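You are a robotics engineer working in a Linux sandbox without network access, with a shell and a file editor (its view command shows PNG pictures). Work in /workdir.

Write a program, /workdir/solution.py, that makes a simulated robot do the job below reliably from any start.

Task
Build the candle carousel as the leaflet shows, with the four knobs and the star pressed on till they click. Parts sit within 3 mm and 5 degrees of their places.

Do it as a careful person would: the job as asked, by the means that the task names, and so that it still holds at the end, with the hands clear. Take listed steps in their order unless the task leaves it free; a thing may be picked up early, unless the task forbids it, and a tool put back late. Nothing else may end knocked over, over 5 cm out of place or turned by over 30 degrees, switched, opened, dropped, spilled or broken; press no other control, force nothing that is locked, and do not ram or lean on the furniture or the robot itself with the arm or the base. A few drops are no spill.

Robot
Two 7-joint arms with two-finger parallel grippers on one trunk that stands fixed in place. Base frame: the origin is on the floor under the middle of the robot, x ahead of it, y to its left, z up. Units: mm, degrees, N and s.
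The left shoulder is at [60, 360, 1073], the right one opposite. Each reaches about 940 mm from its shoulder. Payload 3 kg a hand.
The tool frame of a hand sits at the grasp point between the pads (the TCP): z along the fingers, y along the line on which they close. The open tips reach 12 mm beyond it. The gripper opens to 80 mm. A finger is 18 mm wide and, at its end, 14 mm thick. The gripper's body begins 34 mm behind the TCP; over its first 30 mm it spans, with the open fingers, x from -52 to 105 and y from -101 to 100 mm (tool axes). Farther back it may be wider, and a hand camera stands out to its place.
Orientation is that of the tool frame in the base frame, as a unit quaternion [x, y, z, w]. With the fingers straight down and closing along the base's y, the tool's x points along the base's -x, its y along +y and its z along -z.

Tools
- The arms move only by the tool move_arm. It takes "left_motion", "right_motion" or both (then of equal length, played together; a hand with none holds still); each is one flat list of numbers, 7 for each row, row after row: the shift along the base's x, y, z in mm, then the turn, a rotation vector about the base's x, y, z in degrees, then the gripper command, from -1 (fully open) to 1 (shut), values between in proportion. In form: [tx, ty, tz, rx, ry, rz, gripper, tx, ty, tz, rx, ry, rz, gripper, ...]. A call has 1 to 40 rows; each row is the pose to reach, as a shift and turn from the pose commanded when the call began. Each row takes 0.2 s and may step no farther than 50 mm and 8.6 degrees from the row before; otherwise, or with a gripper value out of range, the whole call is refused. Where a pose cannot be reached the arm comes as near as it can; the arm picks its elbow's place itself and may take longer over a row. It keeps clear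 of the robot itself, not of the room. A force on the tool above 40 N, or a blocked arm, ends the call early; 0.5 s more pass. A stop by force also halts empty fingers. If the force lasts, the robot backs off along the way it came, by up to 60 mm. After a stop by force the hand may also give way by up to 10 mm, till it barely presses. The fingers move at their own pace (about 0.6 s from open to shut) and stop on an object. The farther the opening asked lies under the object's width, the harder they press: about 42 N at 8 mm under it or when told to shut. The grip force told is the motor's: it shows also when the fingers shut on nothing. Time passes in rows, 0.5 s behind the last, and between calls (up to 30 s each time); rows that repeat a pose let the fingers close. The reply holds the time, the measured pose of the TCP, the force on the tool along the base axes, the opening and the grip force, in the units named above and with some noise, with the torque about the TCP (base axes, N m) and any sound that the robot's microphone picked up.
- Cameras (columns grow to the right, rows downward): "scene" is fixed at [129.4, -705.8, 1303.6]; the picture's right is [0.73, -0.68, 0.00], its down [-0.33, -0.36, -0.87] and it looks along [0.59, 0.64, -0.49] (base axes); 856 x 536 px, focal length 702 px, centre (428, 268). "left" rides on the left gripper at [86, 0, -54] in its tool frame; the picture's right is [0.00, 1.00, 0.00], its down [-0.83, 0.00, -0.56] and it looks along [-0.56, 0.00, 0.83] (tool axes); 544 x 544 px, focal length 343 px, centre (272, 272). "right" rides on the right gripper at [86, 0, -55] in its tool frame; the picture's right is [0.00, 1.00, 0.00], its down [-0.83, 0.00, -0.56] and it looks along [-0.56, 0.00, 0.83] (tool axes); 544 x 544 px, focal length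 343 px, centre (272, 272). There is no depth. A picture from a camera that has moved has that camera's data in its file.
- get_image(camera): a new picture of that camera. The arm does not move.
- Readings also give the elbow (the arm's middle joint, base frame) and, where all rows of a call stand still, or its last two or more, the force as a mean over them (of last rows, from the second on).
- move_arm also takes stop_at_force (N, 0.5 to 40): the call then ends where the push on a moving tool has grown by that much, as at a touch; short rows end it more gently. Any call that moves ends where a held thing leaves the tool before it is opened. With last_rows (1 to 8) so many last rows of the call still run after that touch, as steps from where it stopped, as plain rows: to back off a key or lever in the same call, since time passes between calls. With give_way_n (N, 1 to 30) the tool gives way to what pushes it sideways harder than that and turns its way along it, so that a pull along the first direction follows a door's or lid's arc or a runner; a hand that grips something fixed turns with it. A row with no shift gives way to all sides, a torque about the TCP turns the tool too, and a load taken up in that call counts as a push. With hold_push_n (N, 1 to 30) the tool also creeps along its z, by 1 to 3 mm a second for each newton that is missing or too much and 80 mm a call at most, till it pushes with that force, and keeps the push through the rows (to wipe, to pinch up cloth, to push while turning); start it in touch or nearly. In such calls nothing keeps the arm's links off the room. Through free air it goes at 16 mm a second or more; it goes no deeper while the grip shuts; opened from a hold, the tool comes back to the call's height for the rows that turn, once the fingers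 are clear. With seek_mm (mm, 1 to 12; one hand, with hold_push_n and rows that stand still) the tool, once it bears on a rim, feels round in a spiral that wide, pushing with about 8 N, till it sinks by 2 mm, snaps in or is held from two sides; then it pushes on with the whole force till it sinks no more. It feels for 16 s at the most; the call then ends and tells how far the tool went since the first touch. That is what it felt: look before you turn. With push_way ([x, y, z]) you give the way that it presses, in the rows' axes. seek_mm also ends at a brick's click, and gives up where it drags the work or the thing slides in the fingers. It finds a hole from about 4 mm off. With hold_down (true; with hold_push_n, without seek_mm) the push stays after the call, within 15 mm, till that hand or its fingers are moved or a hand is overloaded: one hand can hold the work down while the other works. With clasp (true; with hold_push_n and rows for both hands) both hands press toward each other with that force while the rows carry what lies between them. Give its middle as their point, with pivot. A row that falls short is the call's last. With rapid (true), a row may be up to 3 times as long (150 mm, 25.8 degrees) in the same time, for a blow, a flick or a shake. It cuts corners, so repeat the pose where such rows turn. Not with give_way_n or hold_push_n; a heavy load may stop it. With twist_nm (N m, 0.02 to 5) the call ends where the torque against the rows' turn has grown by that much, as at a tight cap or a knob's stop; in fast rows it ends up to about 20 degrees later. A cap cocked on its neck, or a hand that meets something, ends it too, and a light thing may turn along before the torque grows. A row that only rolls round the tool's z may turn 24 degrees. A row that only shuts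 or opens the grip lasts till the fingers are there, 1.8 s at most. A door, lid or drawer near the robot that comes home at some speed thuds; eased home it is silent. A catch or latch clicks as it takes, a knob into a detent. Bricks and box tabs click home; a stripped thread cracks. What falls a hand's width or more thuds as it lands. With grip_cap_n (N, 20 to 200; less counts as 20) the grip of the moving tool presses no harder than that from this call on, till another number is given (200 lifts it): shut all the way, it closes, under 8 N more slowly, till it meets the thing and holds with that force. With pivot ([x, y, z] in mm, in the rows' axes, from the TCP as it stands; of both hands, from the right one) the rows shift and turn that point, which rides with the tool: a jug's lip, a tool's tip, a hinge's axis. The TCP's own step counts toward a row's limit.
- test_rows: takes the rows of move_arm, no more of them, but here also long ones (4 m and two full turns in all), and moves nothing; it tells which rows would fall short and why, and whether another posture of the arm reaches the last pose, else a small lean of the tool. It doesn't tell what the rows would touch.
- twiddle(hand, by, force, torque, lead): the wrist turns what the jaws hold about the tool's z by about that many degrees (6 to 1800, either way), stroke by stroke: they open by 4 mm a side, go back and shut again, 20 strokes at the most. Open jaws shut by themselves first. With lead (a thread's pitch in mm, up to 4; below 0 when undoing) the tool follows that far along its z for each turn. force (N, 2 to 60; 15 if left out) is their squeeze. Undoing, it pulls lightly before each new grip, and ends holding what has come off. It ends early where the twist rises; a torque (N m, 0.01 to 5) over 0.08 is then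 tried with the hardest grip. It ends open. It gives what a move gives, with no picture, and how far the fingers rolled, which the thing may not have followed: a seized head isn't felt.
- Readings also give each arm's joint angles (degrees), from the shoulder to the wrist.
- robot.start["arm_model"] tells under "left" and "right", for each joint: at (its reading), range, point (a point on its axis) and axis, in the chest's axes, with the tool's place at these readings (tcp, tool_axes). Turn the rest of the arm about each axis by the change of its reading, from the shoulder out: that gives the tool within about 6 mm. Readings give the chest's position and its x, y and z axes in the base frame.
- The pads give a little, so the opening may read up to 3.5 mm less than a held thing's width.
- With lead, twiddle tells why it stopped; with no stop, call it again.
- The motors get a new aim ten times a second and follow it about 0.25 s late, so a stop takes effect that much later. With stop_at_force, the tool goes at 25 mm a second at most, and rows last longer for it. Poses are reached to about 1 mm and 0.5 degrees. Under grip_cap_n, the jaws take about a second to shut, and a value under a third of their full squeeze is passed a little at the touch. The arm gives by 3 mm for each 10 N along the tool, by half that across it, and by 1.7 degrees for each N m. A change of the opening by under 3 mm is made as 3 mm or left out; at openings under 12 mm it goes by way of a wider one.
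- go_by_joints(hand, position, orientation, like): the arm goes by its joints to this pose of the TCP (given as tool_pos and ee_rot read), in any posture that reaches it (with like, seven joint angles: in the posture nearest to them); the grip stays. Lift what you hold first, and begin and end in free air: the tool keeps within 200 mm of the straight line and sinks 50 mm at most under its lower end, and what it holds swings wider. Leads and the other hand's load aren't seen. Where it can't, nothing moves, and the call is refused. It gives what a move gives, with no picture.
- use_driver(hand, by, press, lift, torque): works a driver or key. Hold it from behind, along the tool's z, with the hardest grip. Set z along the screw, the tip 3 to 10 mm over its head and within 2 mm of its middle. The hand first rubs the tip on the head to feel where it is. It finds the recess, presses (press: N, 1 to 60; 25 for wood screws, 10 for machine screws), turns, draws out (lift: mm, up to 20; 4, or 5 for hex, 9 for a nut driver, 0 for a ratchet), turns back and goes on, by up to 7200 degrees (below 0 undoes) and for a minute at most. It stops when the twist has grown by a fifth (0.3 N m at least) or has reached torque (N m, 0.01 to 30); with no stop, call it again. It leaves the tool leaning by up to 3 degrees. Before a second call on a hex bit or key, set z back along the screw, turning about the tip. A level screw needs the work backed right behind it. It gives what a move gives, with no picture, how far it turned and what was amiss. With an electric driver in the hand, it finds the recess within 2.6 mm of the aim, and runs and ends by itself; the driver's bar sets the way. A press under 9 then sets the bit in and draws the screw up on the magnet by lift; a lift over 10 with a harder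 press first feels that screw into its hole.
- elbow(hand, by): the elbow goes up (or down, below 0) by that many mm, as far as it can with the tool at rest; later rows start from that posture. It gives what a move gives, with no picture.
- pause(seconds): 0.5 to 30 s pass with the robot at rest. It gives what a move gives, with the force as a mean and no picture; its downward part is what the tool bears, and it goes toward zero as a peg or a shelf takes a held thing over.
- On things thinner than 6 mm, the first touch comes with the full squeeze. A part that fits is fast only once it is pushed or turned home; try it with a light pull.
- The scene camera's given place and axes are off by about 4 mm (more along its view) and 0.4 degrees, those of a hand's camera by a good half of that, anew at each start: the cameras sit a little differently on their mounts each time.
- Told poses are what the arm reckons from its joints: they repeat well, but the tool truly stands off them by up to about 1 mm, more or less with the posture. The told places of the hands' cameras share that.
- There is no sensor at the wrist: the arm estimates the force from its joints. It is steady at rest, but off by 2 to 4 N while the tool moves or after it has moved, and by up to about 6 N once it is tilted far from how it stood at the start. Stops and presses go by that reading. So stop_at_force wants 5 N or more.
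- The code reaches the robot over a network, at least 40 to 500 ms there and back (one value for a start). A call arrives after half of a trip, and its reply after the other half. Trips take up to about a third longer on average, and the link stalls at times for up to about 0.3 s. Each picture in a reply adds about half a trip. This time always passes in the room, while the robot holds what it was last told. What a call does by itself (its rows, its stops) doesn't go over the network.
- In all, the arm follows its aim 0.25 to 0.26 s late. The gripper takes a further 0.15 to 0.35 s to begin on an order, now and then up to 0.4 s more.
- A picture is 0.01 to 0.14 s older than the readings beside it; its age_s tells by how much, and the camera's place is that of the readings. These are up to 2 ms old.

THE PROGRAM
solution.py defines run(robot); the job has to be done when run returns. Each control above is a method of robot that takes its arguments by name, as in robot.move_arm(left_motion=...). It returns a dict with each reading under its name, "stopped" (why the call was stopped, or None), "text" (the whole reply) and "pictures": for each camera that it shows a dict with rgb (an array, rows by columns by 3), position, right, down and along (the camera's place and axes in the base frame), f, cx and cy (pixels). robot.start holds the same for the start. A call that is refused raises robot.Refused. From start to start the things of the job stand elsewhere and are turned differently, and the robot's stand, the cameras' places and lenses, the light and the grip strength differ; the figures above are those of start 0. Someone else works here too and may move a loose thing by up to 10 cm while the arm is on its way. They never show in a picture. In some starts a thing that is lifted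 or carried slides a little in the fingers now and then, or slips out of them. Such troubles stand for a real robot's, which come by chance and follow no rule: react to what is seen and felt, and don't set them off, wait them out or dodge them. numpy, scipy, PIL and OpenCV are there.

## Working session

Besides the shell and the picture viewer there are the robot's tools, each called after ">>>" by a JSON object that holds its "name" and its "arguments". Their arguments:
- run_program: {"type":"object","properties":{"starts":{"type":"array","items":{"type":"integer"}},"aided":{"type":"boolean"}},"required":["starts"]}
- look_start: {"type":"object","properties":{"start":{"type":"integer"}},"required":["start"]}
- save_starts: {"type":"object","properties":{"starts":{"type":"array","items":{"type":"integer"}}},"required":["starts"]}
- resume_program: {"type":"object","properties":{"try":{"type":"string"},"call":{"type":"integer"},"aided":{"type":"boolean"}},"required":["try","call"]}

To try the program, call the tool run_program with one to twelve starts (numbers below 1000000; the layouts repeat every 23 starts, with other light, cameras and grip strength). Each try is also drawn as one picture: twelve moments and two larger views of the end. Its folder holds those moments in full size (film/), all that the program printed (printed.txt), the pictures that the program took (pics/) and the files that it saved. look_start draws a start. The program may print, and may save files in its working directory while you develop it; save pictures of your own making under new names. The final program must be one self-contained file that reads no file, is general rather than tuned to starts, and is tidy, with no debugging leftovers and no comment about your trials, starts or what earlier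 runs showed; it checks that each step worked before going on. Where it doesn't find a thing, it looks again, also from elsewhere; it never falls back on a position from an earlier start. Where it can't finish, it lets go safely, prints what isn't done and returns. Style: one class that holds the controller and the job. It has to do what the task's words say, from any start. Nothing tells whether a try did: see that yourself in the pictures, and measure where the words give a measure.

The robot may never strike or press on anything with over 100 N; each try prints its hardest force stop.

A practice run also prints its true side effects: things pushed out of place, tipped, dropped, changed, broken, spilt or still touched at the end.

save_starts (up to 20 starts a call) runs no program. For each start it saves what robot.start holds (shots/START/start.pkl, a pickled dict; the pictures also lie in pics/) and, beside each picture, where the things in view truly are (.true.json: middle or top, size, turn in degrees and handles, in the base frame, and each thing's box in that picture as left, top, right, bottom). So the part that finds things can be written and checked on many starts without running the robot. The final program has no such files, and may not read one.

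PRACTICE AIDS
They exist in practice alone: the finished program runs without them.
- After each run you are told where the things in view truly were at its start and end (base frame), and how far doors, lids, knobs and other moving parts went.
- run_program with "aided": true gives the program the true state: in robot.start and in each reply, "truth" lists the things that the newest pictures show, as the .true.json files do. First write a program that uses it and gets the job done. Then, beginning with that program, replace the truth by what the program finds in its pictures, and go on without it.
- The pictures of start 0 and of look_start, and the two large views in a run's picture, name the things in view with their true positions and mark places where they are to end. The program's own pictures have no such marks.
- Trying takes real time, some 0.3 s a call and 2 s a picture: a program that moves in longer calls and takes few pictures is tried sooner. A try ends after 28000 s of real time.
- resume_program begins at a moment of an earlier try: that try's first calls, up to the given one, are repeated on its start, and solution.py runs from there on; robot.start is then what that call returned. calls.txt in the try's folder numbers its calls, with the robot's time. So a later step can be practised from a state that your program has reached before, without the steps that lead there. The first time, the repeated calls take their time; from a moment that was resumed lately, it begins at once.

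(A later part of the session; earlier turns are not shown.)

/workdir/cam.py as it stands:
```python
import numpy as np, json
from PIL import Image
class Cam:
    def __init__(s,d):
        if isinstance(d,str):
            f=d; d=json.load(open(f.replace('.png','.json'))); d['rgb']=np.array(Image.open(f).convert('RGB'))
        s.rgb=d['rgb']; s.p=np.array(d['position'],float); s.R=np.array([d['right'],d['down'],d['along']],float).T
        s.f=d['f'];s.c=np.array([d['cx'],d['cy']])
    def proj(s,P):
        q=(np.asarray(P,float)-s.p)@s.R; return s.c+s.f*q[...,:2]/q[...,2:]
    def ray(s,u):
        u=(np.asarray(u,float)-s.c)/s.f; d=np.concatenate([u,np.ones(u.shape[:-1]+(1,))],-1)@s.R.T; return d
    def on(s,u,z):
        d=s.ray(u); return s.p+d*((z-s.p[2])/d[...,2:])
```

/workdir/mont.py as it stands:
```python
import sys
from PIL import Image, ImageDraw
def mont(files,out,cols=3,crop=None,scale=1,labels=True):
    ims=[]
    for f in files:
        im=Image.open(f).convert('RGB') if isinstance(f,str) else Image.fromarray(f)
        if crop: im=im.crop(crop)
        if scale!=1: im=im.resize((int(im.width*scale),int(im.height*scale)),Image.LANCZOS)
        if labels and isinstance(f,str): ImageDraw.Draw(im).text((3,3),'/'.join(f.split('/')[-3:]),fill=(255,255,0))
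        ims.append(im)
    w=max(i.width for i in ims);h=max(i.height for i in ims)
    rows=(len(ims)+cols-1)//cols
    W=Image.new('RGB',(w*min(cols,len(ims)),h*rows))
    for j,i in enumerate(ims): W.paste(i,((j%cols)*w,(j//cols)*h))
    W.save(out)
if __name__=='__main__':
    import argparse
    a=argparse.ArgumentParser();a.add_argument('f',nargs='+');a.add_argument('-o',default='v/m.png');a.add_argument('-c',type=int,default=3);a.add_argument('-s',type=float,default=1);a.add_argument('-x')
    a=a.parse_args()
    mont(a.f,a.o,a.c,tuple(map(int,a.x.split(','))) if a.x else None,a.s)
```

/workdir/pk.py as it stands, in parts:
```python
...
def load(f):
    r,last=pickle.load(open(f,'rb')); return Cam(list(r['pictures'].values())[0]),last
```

>>> {"name": "run_program", "arguments": {"starts": [1,2,4,5,8,11,19,22], "aided": true}}

```text
start 1: the program ran to its end; ended at 41 s after 35 calls; force stops 0; side effects: none; picture: runs/006_start1/film.png
truly, at the start (base frame, mm): carousel base middle [711.0, -75.0, 758.0], turned -90.0 degrees; steel spindle middle [833.0, 90.0, 833.0], turned -88.0 degrees; white turntable middle [601.0, 253.0, 767.0], turned 100.0 degrees; fir tree middle [667.0, 166.0, 775.0], turned 41.0 degrees; fir tree middle [535.0, 65.0, 752.0], turned 90.0 degrees; fir tree middle [792.0, 106.0, 775.0], turned 36.0 degrees; turned pillar middle [835.0, -260.0, 814.0], turned -90.0 degrees; turned pillar middle [835.0, -315.0, 814.0], turned -90.0 degrees; turned pillar middle [775.0, -260.0, 814.0], turned -90.0 degrees; turned pillar middle [775.0, -315.0, 814.0], turned -90.0 degrees; red cross brace middle [827.0, -458.0, 762.0], turned 132.0 degrees; little red candle middle [680.0, -270.0, 778.0], turned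 -90.0 degrees; little red candle middle [680.0, -336.0, 778.0], turned -90.0 degrees; little red candle middle [680.0, -402.0, 778.0], turned -90.0 degrees; little red candle middle [680.0, -468.0, 778.0], turned -90.0 degrees; fan wheel middle [839.0, 297.0, 759.0], turned 50.0 degrees
truly, at the end (base frame, mm): carousel base middle [711.0, -75.0, 758.0], turned -90.0 degrees; steel spindle middle [833.0, 90.0, 833.0], turned -88.0 degrees; white turntable middle [601.0, 253.0, 767.0], turned 100.0 degrees; fir tree middle [667.0, 166.0, 775.0], turned 41.0 degrees; fir tree middle [535.0, 65.0, 752.0], turned 90.0 degrees; fir tree middle [792.0, 106.0, 775.0], turned 36.0 degrees; turned pillar middle [835.0, -260.0, 814.0], turned -90.0 degrees; turned pillar middle [835.0, -315.0, 814.0], turned -90.0 degrees; turned pillar middle [775.0, -260.0, 814.0], turned -90.0 degrees; turned pillar middle [775.0, -315.0, 814.0], turned -90.0 degrees; red cross brace middle [827.0, -458.0, 762.0], turned 132.0 degrees; little red candle middle [680.0, -270.0, 778.0], turned -90.0 degrees; little red candle middle [680.0, -336.0, 778.0], turned -90.0 degrees; little red candle middle [680.0, -402.0, 778.0], turned -90.0 degrees; little red candle middle [680.0, -468.0, 778.0], turned -90.0 degrees; fan wheel middle [839.0, 297.0, 759.0], turned 50.0 degrees

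start 2: the program ran to its end; ended at 41 s after 35 calls; force stops 0; side effects: none; picture: runs/006_start2/film.png
truly, at the start (base frame, mm): carousel base middle [713.0, 48.0, 758.0], turned -95.0 degrees; steel spindle middle [825.0, 235.0, 833.0], turned -90.0 degrees; white turntable middle [583.0, 438.0, 763.0], turned -49.0 degrees; fir tree middle [679.0, 218.0, 775.0], turned 125.0 degrees; fir tree middle [617.0, 201.0, 775.0], turned 109.0 degrees; fir tree middle [660.0, 331.0, 775.0], turned 149.0 degrees; turned pillar middle [855.0, -110.0, 814.0], turned -90.0 degrees; turned pillar middle [855.0, -165.0, 814.0], turned -90.0 degrees; turned pillar middle [795.0, -110.0, 814.0], turned -90.0 degrees; turned pillar middle [795.0, -165.0, 814.0], turned -90.0 degrees; red cross brace middle [905.0, -305.0, 754.0], turned -138.0 degrees; little red candle middle [700.0, -120.0, 778.0], turned -90.0 degrees; little red candle middle [700.0, -186.0, 778.0], turned -90.0 degrees; little red candle middle [700.0, -252.0, 778.0], turned -90.0 degrees; little red candle middle [700.0, -318.0, 778.0], turned -90.0 degrees; fan wheel middle [818.0, 429.0, 759.0], turned -125.0 degrees
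truly, at the end (base frame, mm): carousel base middle [713.0, 48.0, 758.0], turned -95.0 degrees; steel spindle middle [825.0, 235.0, 833.0], turned -90.0 degrees; white turntable middle [583.0, 438.0, 763.0], turned -49.0 degrees; fir tree middle [679.0, 218.0, 775.0], turned 125.0 degrees; fir tree middle [617.0, 201.0, 775.0], turned 109.0 degrees; fir tree middle [660.0, 331.0, 775.0], turned 149.0 degrees; turned pillar middle [855.0, -110.0, 814.0], turned -90.0 degrees; turned pillar middle [855.0, -165.0, 814.0], turned -90.0 degrees; turned pillar middle [795.0, -110.0, 814.0], turned -90.0 degrees; turned pillar middle [795.0, -165.0, 814.0], turned -90.0 degrees; red cross brace middle [905.0, -305.0, 754.0], turned -138.0 degrees; little red candle middle [700.0, -120.0, 778.0], turned -90.0 degrees; little red candle middle [700.0, -186.0, 778.0], turned -90.0 degrees; little red candle middle [700.0, -252.0, 778.0], turned -90.0 degrees; little red candle middle [700.0, -318.0, 778.0], turned -90.0 degrees; fan wheel middle [818.0, 429.0, 759.0], turned -125.0 degrees

start 4: the program ran to its end; ended at 50 s after 35 calls; force stops 0; side effects: none; picture: runs/006_start4/film.png
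truly, at the start (base frame, mm): carousel base middle [788.0, 61.0, 758.0], turned -99.0 degrees; steel spindle middle [882.0, 249.0, 833.0], turned -87.0 degrees; white turntable middle [631.0, 464.0, 763.0], turned 47.0 degrees; fir tree middle [749.0, 231.0, 775.0], turned 23.0 degrees; fir tree middle [651.0, 287.0, 775.0], turned 170.0 degrees; fir tree middle [766.0, 280.0, 775.0], turned 170.0 degrees; turned pillar middle [885.0, -110.0, 814.0], turned -90.0 degrees; turned pillar middle [885.0, -165.0, 814.0], turned -90.0 degrees; turned pillar middle [825.0, -110.0, 814.0], turned -90.0 degrees; turned pillar middle [825.0, -165.0, 814.0], turned -90.0 degrees; red cross brace middle [910.0, -319.0, 756.0], turned 26.0 degrees; little red candle middle [730.0, -120.0, 778.0], turned -90.0 degrees; little red candle middle [730.0, -186.0, 778.0], turned -90.0 degrees; little red candle middle [730.0, -252.0, 778.0], turned -90.0 degrees; little red candle middle [730.0, -318.0, 778.0], turned -90.0 degrees; fan wheel middle [826.0, 399.0, 767.0], turned -87.0 degrees
truly, at the end (base frame, mm): carousel base middle [788.0, 61.0, 758.0], turned -99.0 degrees; steel spindle middle [882.0, 249.0, 833.0], turned -87.0 degrees; white turntable middle [631.0, 464.0, 763.0], turned 47.0 degrees; fir tree middle [749.0, 231.0, 775.0], turned 23.0 degrees; fir tree middle [651.0, 287.0, 775.0], turned 170.0 degrees; fir tree middle [766.0, 280.0, 775.0], turned 170.0 degrees; turned pillar middle [885.0, -110.0, 814.0], turned -90.0 degrees; turned pillar middle [885.0, -165.0, 814.0], turned -90.0 degrees; turned pillar middle [825.0, -110.0, 814.0], turned -90.0 degrees; turned pillar middle [825.0, -165.0, 814.0], turned -90.0 degrees; red cross brace middle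 [910.0, -319.0, 756.0], turned 26.0 degrees; little red candle middle [730.0, -120.0, 778.0], turned -90.0 degrees; little red candle middle [730.0, -186.0, 778.0], turned -90.0 degrees; little red candle middle [730.0, -252.0, 778.0], turned -90.0 degrees; little red candle middle [730.0, -318.0, 778.0], turned -90.0 degrees; fan wheel middle [826.0, 399.0, 767.0], turned -87.0 degrees

start 5: the program ran to its end; ended at 54 s after 35 calls; force stops 0; side effects: none; picture: runs/006_start5/film.png
truly, at the start (base frame, mm): carousel base middle [712.0, 63.0, 758.0], turned -89.0 degrees; steel spindle middle [822.0, 233.0, 833.0], turned -93.0 degrees; white turntable middle [652.0, 488.0, 763.0], turned 19.0 degrees; fir tree middle [766.0, 258.0, 775.0], turned 72.0 degrees; fir tree middle [650.0, 365.0, 775.0], turned 54.0 degrees; fir tree middle [587.0, 304.0, 775.0], turned -107.0 degrees; turned pillar middle [846.0, -101.0, 814.0], turned -87.0 degrees; turned pillar middle [849.0, -156.0, 814.0], turned -87.0 degrees; turned pillar middle [787.0, -104.0, 814.0], turned -87.0 degrees; turned pillar middle [789.0, -159.0, 814.0], turned -87.0 degrees; red cross brace middle [867.0, -298.0, 759.0], turned 43.0 degrees; little red candle middle [692.0, -118.0, 778.0], turned -87.0 degrees; little red candle middle [695.0, -184.0, 778.0], turned -87.0 degrees; little red candle middle [699.0, -250.0, 778.0], turned -87.0 degrees; little red candle middle [702.0, -316.0, 778.0], turned -87.0 degrees; fan wheel middle [854.0, 402.0, 759.0], turned 90.0 degrees
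truly, at the end (base frame, mm): carousel base middle [712.0, 63.0, 758.0], turned -89.0 degrees; steel spindle middle [822.0, 233.0, 833.0], turned -93.0 degrees; white turntable middle [652.0, 488.0, 763.0], turned 19.0 degrees; fir tree middle [766.0, 258.0, 775.0], turned 72.0 degrees; fir tree middle [650.0, 365.0, 775.0], turned 54.0 degrees; fir tree middle [587.0, 304.0, 775.0], turned -107.0 degrees; turned pillar middle [846.0, -101.0, 814.0], turned -87.0 degrees; turned pillar middle [849.0, -156.0, 814.0], turned -87.0 degrees; turned pillar middle [787.0, -104.0, 814.0], turned -87.0 degrees; turned pillar middle [789.0, -159.0, 814.0], turned -87.0 degrees; red cross brace middle [867.0, -298.0, 759.0], turned 43.0 degrees; little red candle middle [692.0, -118.0, 778.0], turned -87.0 degrees; little red candle middle [695.0, -184.0, 778.0], turned -87.0 degrees; little red candle middle [699.0, -250.0, 778.0], turned -87.0 degrees; little red candle middle [702.0, -316.0, 778.0], turned -87.0 degrees; fan wheel middle [854.0, 402.0, 759.0], turned 90.0 degrees

start 8: the program ran to its end; ended at 55 s after 35 calls; force stops 0; side effects: none; picture: runs/006_start8/film.png
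truly, at the start (base frame, mm): carousel base middle [691.0, 62.0, 758.0], turned -92.0 degrees; steel spindle middle [810.0, 261.0, 833.0], turned -88.0 degrees; white turntable middle [581.0, 426.0, 768.0], turned 135.0 degrees; fir tree middle [688.0, 185.0, 755.0], turned -11.0 degrees; fir tree middle [584.0, 318.0, 775.0], turned 131.0 degrees; fir tree middle [645.0, 222.0, 775.0], turned 2.0 degrees; turned pillar middle [872.0, -115.0, 814.0], turned -96.0 degrees; turned pillar middle [867.0, -169.0, 814.0], turned -96.0 degrees; turned pillar middle [812.0, -109.0, 814.0], turned -96.0 degrees; turned pillar middle [807.0, -164.0, 814.0], turned -96.0 degrees; red cross brace middle [811.0, -281.0, 764.0], turned -51.0 degrees; little red candle middle [717.0, -110.0, 778.0], turned -96.0 degrees; little red candle middle [710.0, -175.0, 778.0], turned -96.0 degrees; little red candle middle [704.0, -241.0, 778.0], turned -96.0 degrees; little red candle middle [698.0, -307.0, 778.0], turned -96.0 degrees; fan wheel middle [838.0, 447.0, 759.0], turned 110.0 degrees
truly, at the end (base frame, mm): carousel base middle [691.0, 62.0, 758.0], turned -92.0 degrees; steel spindle middle [810.0, 261.0, 833.0], turned -88.0 degrees; white turntable middle [581.0, 426.0, 768.0], turned 135.0 degrees; fir tree middle [688.0, 185.0, 755.0], turned -11.0 degrees; fir tree middle [584.0, 318.0, 775.0], turned 131.0 degrees; fir tree middle [645.0, 222.0, 775.0], turned 2.0 degrees; turned pillar middle [872.0, -115.0, 814.0], turned -96.0 degrees; turned pillar middle [867.0, -169.0, 814.0], turned -96.0 degrees; turned pillar middle [812.0, -109.0, 814.0], turned -96.0 degrees; turned pillar middle [807.0, -164.0, 814.0], turned -96.0 degrees; red cross brace middle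 [811.0, -281.0, 764.0], turned -51.0 degrees; little red candle middle [717.0, -110.0, 778.0], turned -96.0 degrees; little red candle middle [710.0, -175.0, 778.0], turned -96.0 degrees; little red candle middle [704.0, -241.0, 778.0], turned -96.0 degrees; little red candle middle [698.0, -307.0, 778.0], turned -96.0 degrees; fan wheel middle [838.0, 447.0, 759.0], turned 110.0 degrees

start 11: the program ran to its end; ended at 41 s after 35 calls; force stops 0; side effects: none; picture: runs/006_start11/film.png
truly, at the start (base frame, mm): carousel base middle [748.0, -5.0, 758.0], turned -87.0 degrees; steel spindle middle [826.0, 192.0, 833.0], turned -89.0 degrees; white turntable middle [606.0, 377.0, 769.0], turned -25.0 degrees; fir tree middle [600.0, 267.0, 775.0], turned 150.0 degrees; fir tree middle [653.0, 275.0, 775.0], turned 166.0 degrees; fir tree middle [767.0, 118.0, 755.0], turned 1.0 degrees; turned pillar middle [869.0, -174.0, 814.0], turned -92.0 degrees; turned pillar middle [867.0, -229.0, 814.0], turned -92.0 degrees; turned pillar middle [809.0, -172.0, 814.0], turned -92.0 degrees; turned pillar middle [807.0, -227.0, 814.0], turned -92.0 degrees; red cross brace middle [870.0, -372.0, 759.0], turned 88.0 degrees; little red candle middle [714.0, -179.0, 778.0], turned -92.0 degrees; little red candle middle [712.0, -245.0, 778.0], turned -92.0 degrees; little red candle middle [709.0, -311.0, 778.0], turned -92.0 degrees; little red candle middle [707.0, -377.0, 778.0], turned -92.0 degrees; fan wheel middle [798.0, 439.0, 759.0], turned 144.0 degrees
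truly, at the end (base frame, mm): carousel base middle [748.0, -5.0, 758.0], turned -87.0 degrees; steel spindle middle [826.0, 192.0, 833.0], turned -89.0 degrees; white turntable middle [606.0, 377.0, 769.0], turned -25.0 degrees; fir tree middle [600.0, 267.0, 775.0], turned 150.0 degrees; fir tree middle [653.0, 275.0, 775.0], turned 166.0 degrees; fir tree middle [767.0, 118.0, 755.0], turned 1.0 degrees; turned pillar middle [869.0, -174.0, 814.0], turned -92.0 degrees; turned pillar middle [867.0, -229.0, 814.0], turned -92.0 degrees; turned pillar middle [809.0, -172.0, 814.0], turned -92.0 degrees; turned pillar middle [807.0, -227.0, 814.0], turned -92.0 degrees; red cross brace middle [870.0, -372.0, 759.0], turned 88.0 degrees; little red candle middle [714.0, -179.0, 778.0], turned -92.0 degrees; little red candle middle [712.0, -245.0, 778.0], turned -92.0 degrees; little red candle middle [709.0, -311.0, 778.0], turned -92.0 degrees; little red candle middle [707.0, -377.0, 778.0], turned -92.0 degrees; fan wheel middle [798.0, 439.0, 759.0], turned 144.0 degrees

start 19: the program ran to its end; ended at 49 s after 35 calls; force stops 0; side effects: none; picture: runs/006_start19/film.png
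truly, at the start (base frame, mm): carousel base middle [756.0, 134.0, 758.0], turned -86.0 degrees; steel spindle middle [826.0, 300.0, 833.0], turned -91.0 degrees; white turntable middle [670.0, 481.0, 769.0], turned -32.0 degrees; fir tree middle [835.0, 349.0, 775.0], turned -122.0 degrees; fir tree middle [787.0, 348.0, 775.0], turned 151.0 degrees; fir tree middle [596.0, 242.0, 767.0], turned -54.0 degrees; turned pillar middle [835.0, -60.0, 814.0], turned -90.0 degrees; turned pillar middle [835.0, -115.0, 814.0], turned -90.0 degrees; turned pillar middle [775.0, -60.0, 814.0], turned -90.0 degrees; turned pillar middle [775.0, -115.0, 814.0], turned -90.0 degrees; red cross brace middle [864.0, -276.0, 756.0], turned -73.0 degrees; little red candle middle [680.0, -70.0, 778.0], turned -90.0 degrees; little red candle middle [680.0, -136.0, 778.0], turned -90.0 degrees; little red candle middle [680.0, -202.0, 778.0], turned -90.0 degrees; little red candle middle [680.0, -268.0, 778.0], turned -90.0 degrees; fan wheel middle [851.0, 508.0, 759.0], turned 79.0 degrees
truly, at the end (base frame, mm): carousel base middle [756.0, 134.0, 758.0], turned -86.0 degrees; steel spindle middle [826.0, 300.0, 833.0], turned -91.0 degrees; white turntable middle [670.0, 481.0, 769.0], turned -32.0 degrees; fir tree middle [835.0, 349.0, 775.0], turned -122.0 degrees; fir tree middle [787.0, 348.0, 775.0], turned 151.0 degrees; fir tree middle [596.0, 242.0, 767.0], turned -54.0 degrees; turned pillar middle [835.0, -60.0, 814.0], turned -90.0 degrees; turned pillar middle [835.0, -115.0, 814.0], turned -90.0 degrees; turned pillar middle [775.0, -60.0, 814.0], turned -90.0 degrees; turned pillar middle [775.0, -115.0, 814.0], turned -90.0 degrees; red cross brace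 middle [864.0, -276.0, 756.0], turned -73.0 degrees; little red candle middle [680.0, -70.0, 778.0], turned -90.0 degrees; little red candle middle [680.0, -136.0, 778.0], turned -90.0 degrees; little red candle middle [680.0, -202.0, 778.0], turned -90.0 degrees; little red candle middle [680.0, -268.0, 778.0], turned -90.0 degrees; fan wheel middle [851.0, 508.0, 759.0], turned 79.0 degrees

start 22: the program ran to its end; ended at 40 s after 35 calls; force stops 0; side effects: none; picture: runs/006_start22/film.png
truly, at the start (base frame, mm): carousel base middle [731.0, 118.0, 758.0], turned -88.0 degrees; steel spindle middle [814.0, 276.0, 833.0], turned -90.0 degrees; white turntable middle [583.0, 427.0, 765.0], turned -127.0 degrees; fir tree middle [819.0, 375.0, 775.0], turned -62.0 degrees; fir tree middle [657.0, 539.0, 767.0], turned 164.0 degrees; fir tree middle [902.0, 261.0, 753.0], turned -69.0 degrees; turned pillar middle [861.0, -62.0, 814.0], turned -93.0 degrees; turned pillar middle [858.0, -117.0, 814.0], turned -93.0 degrees; turned pillar middle [801.0, -58.0, 814.0], turned -93.0 degrees; turned pillar middle [798.0, -113.0, 814.0], turned -93.0 degrees; red cross brace middle [806.0, -231.0, 764.0], turned -48.0 degrees; little red candle middle [706.0, -63.0, 778.0], turned -93.0 degrees; little red candle middle [702.0, -129.0, 778.0], turned -93.0 degrees; little red candle middle [698.0, -194.0, 778.0], turned -93.0 degrees; little red candle middle [694.0, -260.0, 778.0], turned -93.0 degrees; fan wheel middle [788.0, 525.0, 758.0], turned -92.0 degrees
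truly, at the end (base frame, mm): carousel base middle [731.0, 118.0, 758.0], turned -88.0 degrees; steel spindle middle [814.0, 276.0, 833.0], turned -90.0 degrees; white turntable middle [583.0, 427.0, 765.0], turned -127.0 degrees; fir tree middle [819.0, 375.0, 775.0], turned -62.0 degrees; fir tree middle [657.0, 539.0, 767.0], turned 164.0 degrees; fir tree middle [902.0, 261.0, 753.0], turned -69.0 degrees; turned pillar middle [861.0, -62.0, 814.0], turned -93.0 degrees; turned pillar middle [858.0, -117.0, 814.0], turned -93.0 degrees; turned pillar middle [801.0, -58.0, 814.0], turned -93.0 degrees; turned pillar middle [798.0, -113.0, 814.0], turned -93.0 degrees; red cross brace middle [806.0, -231.0, 764.0], turned -48.0 degrees; little red candle middle [706.0, -63.0, 778.0], turned -93.0 degrees; little red candle middle [702.0, -129.0, 778.0], turned -93.0 degrees; little red candle middle [698.0, -194.0, 778.0], turned -93.0 degrees; little red candle middle [694.0, -260.0, 778.0], turned -93.0 degrees; fan wheel middle [788.0, 525.0, 758.0], turned -92.0 degrees
```

```bash
cd /workdir; python3 - <<'E'
import pickle,numpy as np,cv2
from cam import Cam
from mont import mont
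ims=[]
for s in (1,2,4,5,8,11,19,22):
    D=pickle.load(open(f'runs/006_start{s}/data.pkl','rb'))
    by=D['start']['truth'][0]['centre'][1]
    xs=np.arange(1020,470,-1.5); ys=np.arange(by+600,by-600,-1.5)
    P=np.stack(list(np.meshgrid(xs,ys,indexing='ij'))+[np.full((len(xs),len(ys)),748.)],-1)
    best=np.full(P.shape[:2],1e9); out=np.zeros(P.shape,np.uint8)
    for e in D['S']:
        if e['tag']!='survey' or e['h']=='scene': continue
        c=Cam(e['pic']); q=c.proj(P).astype(np.float32)
        ok=(q>=0).all(-1)&(q<544).all(-1)&~((q[...,1]>355)&(abs(q[...,0]-272)>115))
        d=np.linalg.norm(P-c.p,axis=-1); m=ok&(d<best); best[m]=d[m]
        out[m]=cv2.remap(c.rgb,q[...,0],q[...,1],cv2.INTER_LINEAR)[m]
    ims.append(out)
mont(ims,'v/m.png',2)
E
```

```text
(no output)
```

View /workdir/v/m.png

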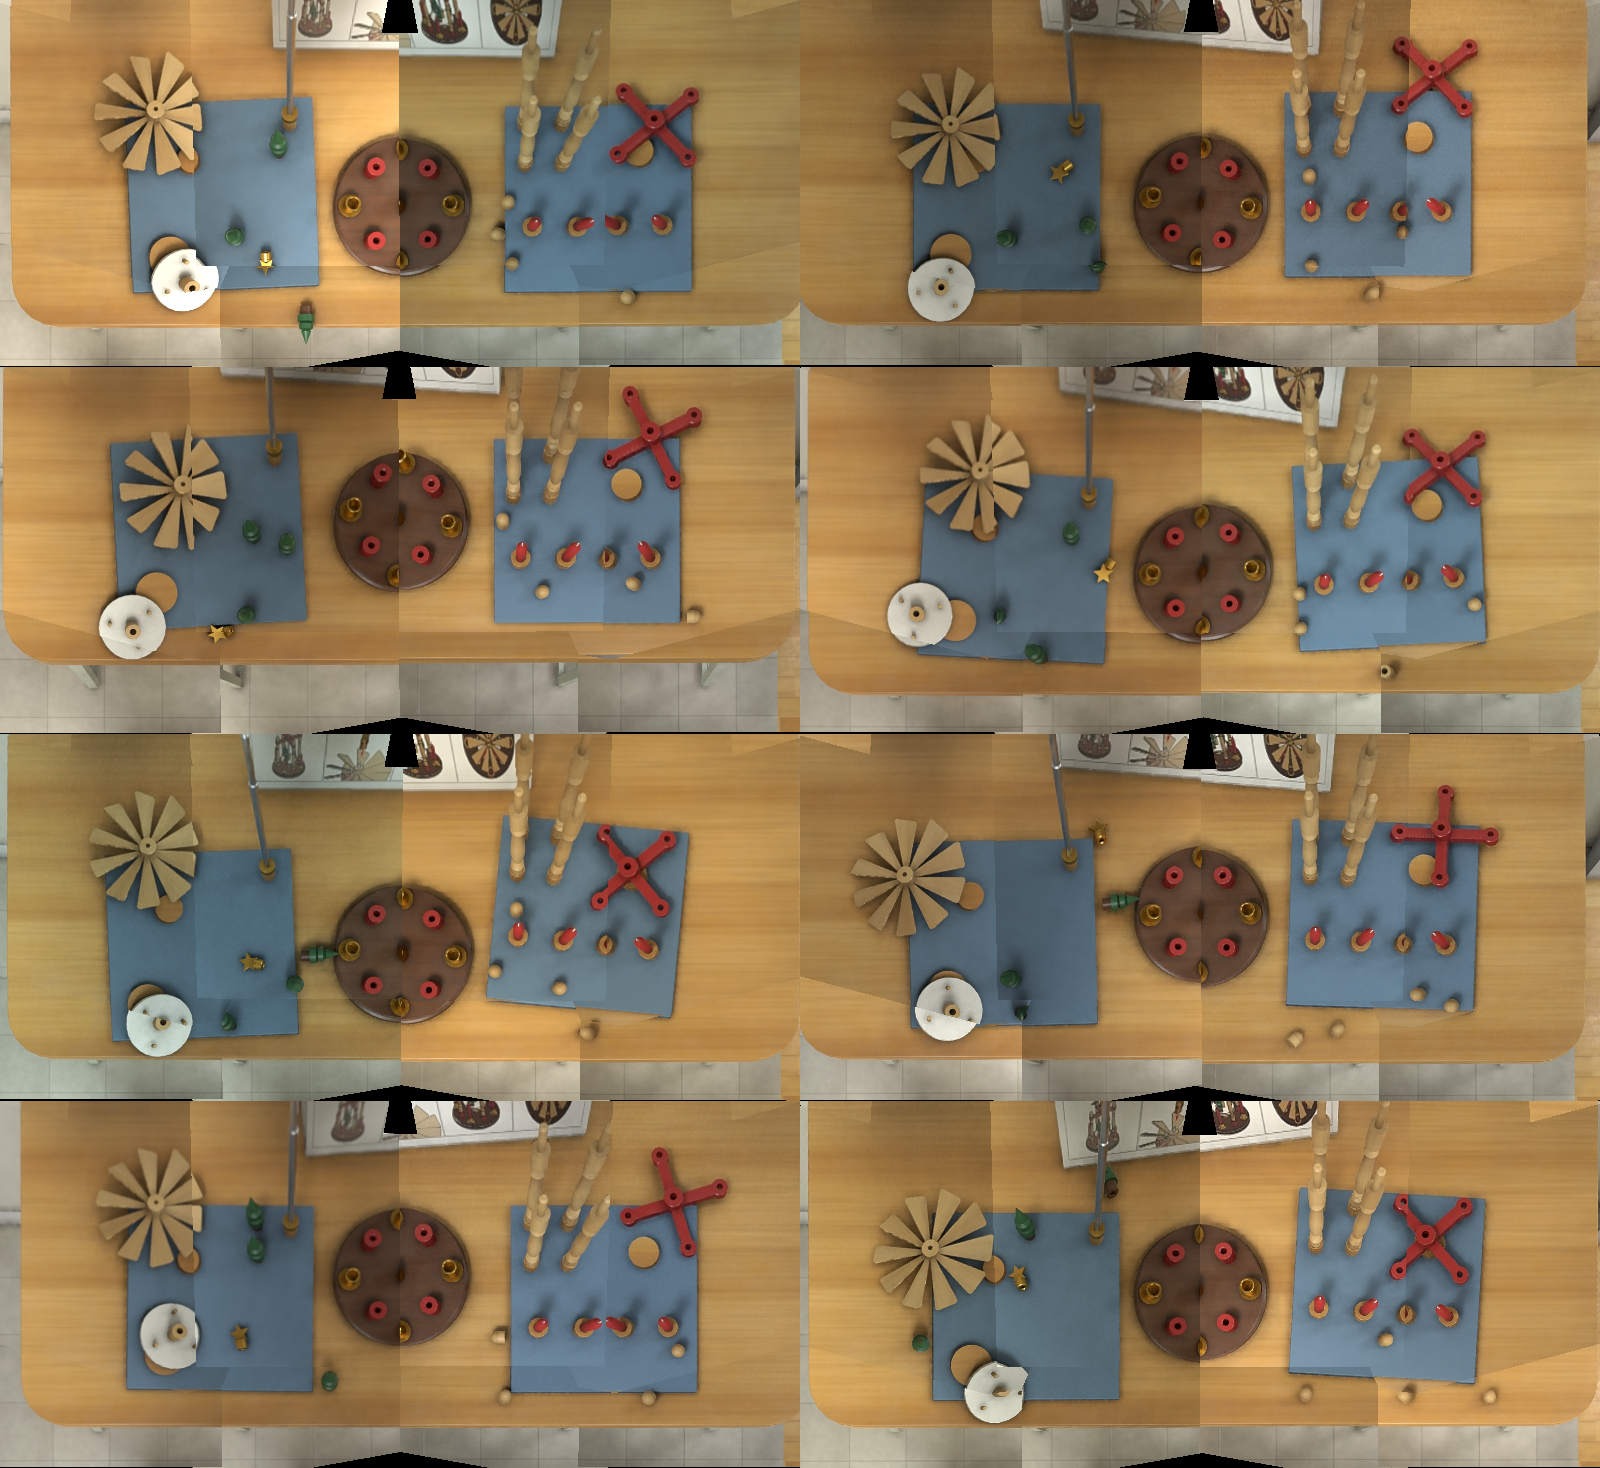

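```bash
cd /workdir
python3 - <<'E'
import pickle,numpy as np,cv2
from cam import Cam
from mont import mont
ims=[]
for s in (1,2,5,8,11,22):
    D=pickle.load(open(f'runs/006_start{s}/data.pkl','rb'))
    e=[e for e in D['S'] if e['tag']=='survey' and e['h']=='right'][0]
    rgb=e['pic']['rgb']; f=cv2.GaussianBlur(rgb.astype(np.float32),(0,0),0.8)+4
    L=np.log(f); a=L[...,0]-L[...,1]; b=L[...,1]-L[...,2]
    tb=(b>0.3)&(a>0.1)&(a<0.5); mb=(b<-0.05)&(a<-0.05)
    print(s,'table',np.median(a[tb]).round(3),np.median(b[tb]).round(3),'mat',np.median(a[mb]).round(3),np.median(b[mb]).round(3))
    v=np.clip((b-np.median(b[tb]))*500+160,0,255).astype(np.uint8)
    sl=np.s_[60:240,130:544]
    ims+= [rgb[sl].copy(),np.dstack([v]*3)[sl].copy()]
mont(ims,'v/m.png',4)
E
```

```text
1 table 0.188 0.477 mat -0.267 -0.146
2 table 0.27 0.52 mat -0.176 -0.107
5 table 0.213 0.5 mat -0.24 -0.133
8 table 0.266 0.553 mat -0.18 -0.08
11 table 0.24 0.496 mat -0.213 -0.137
22 table 0.261 0.511 mat -0.183 -0.113
```

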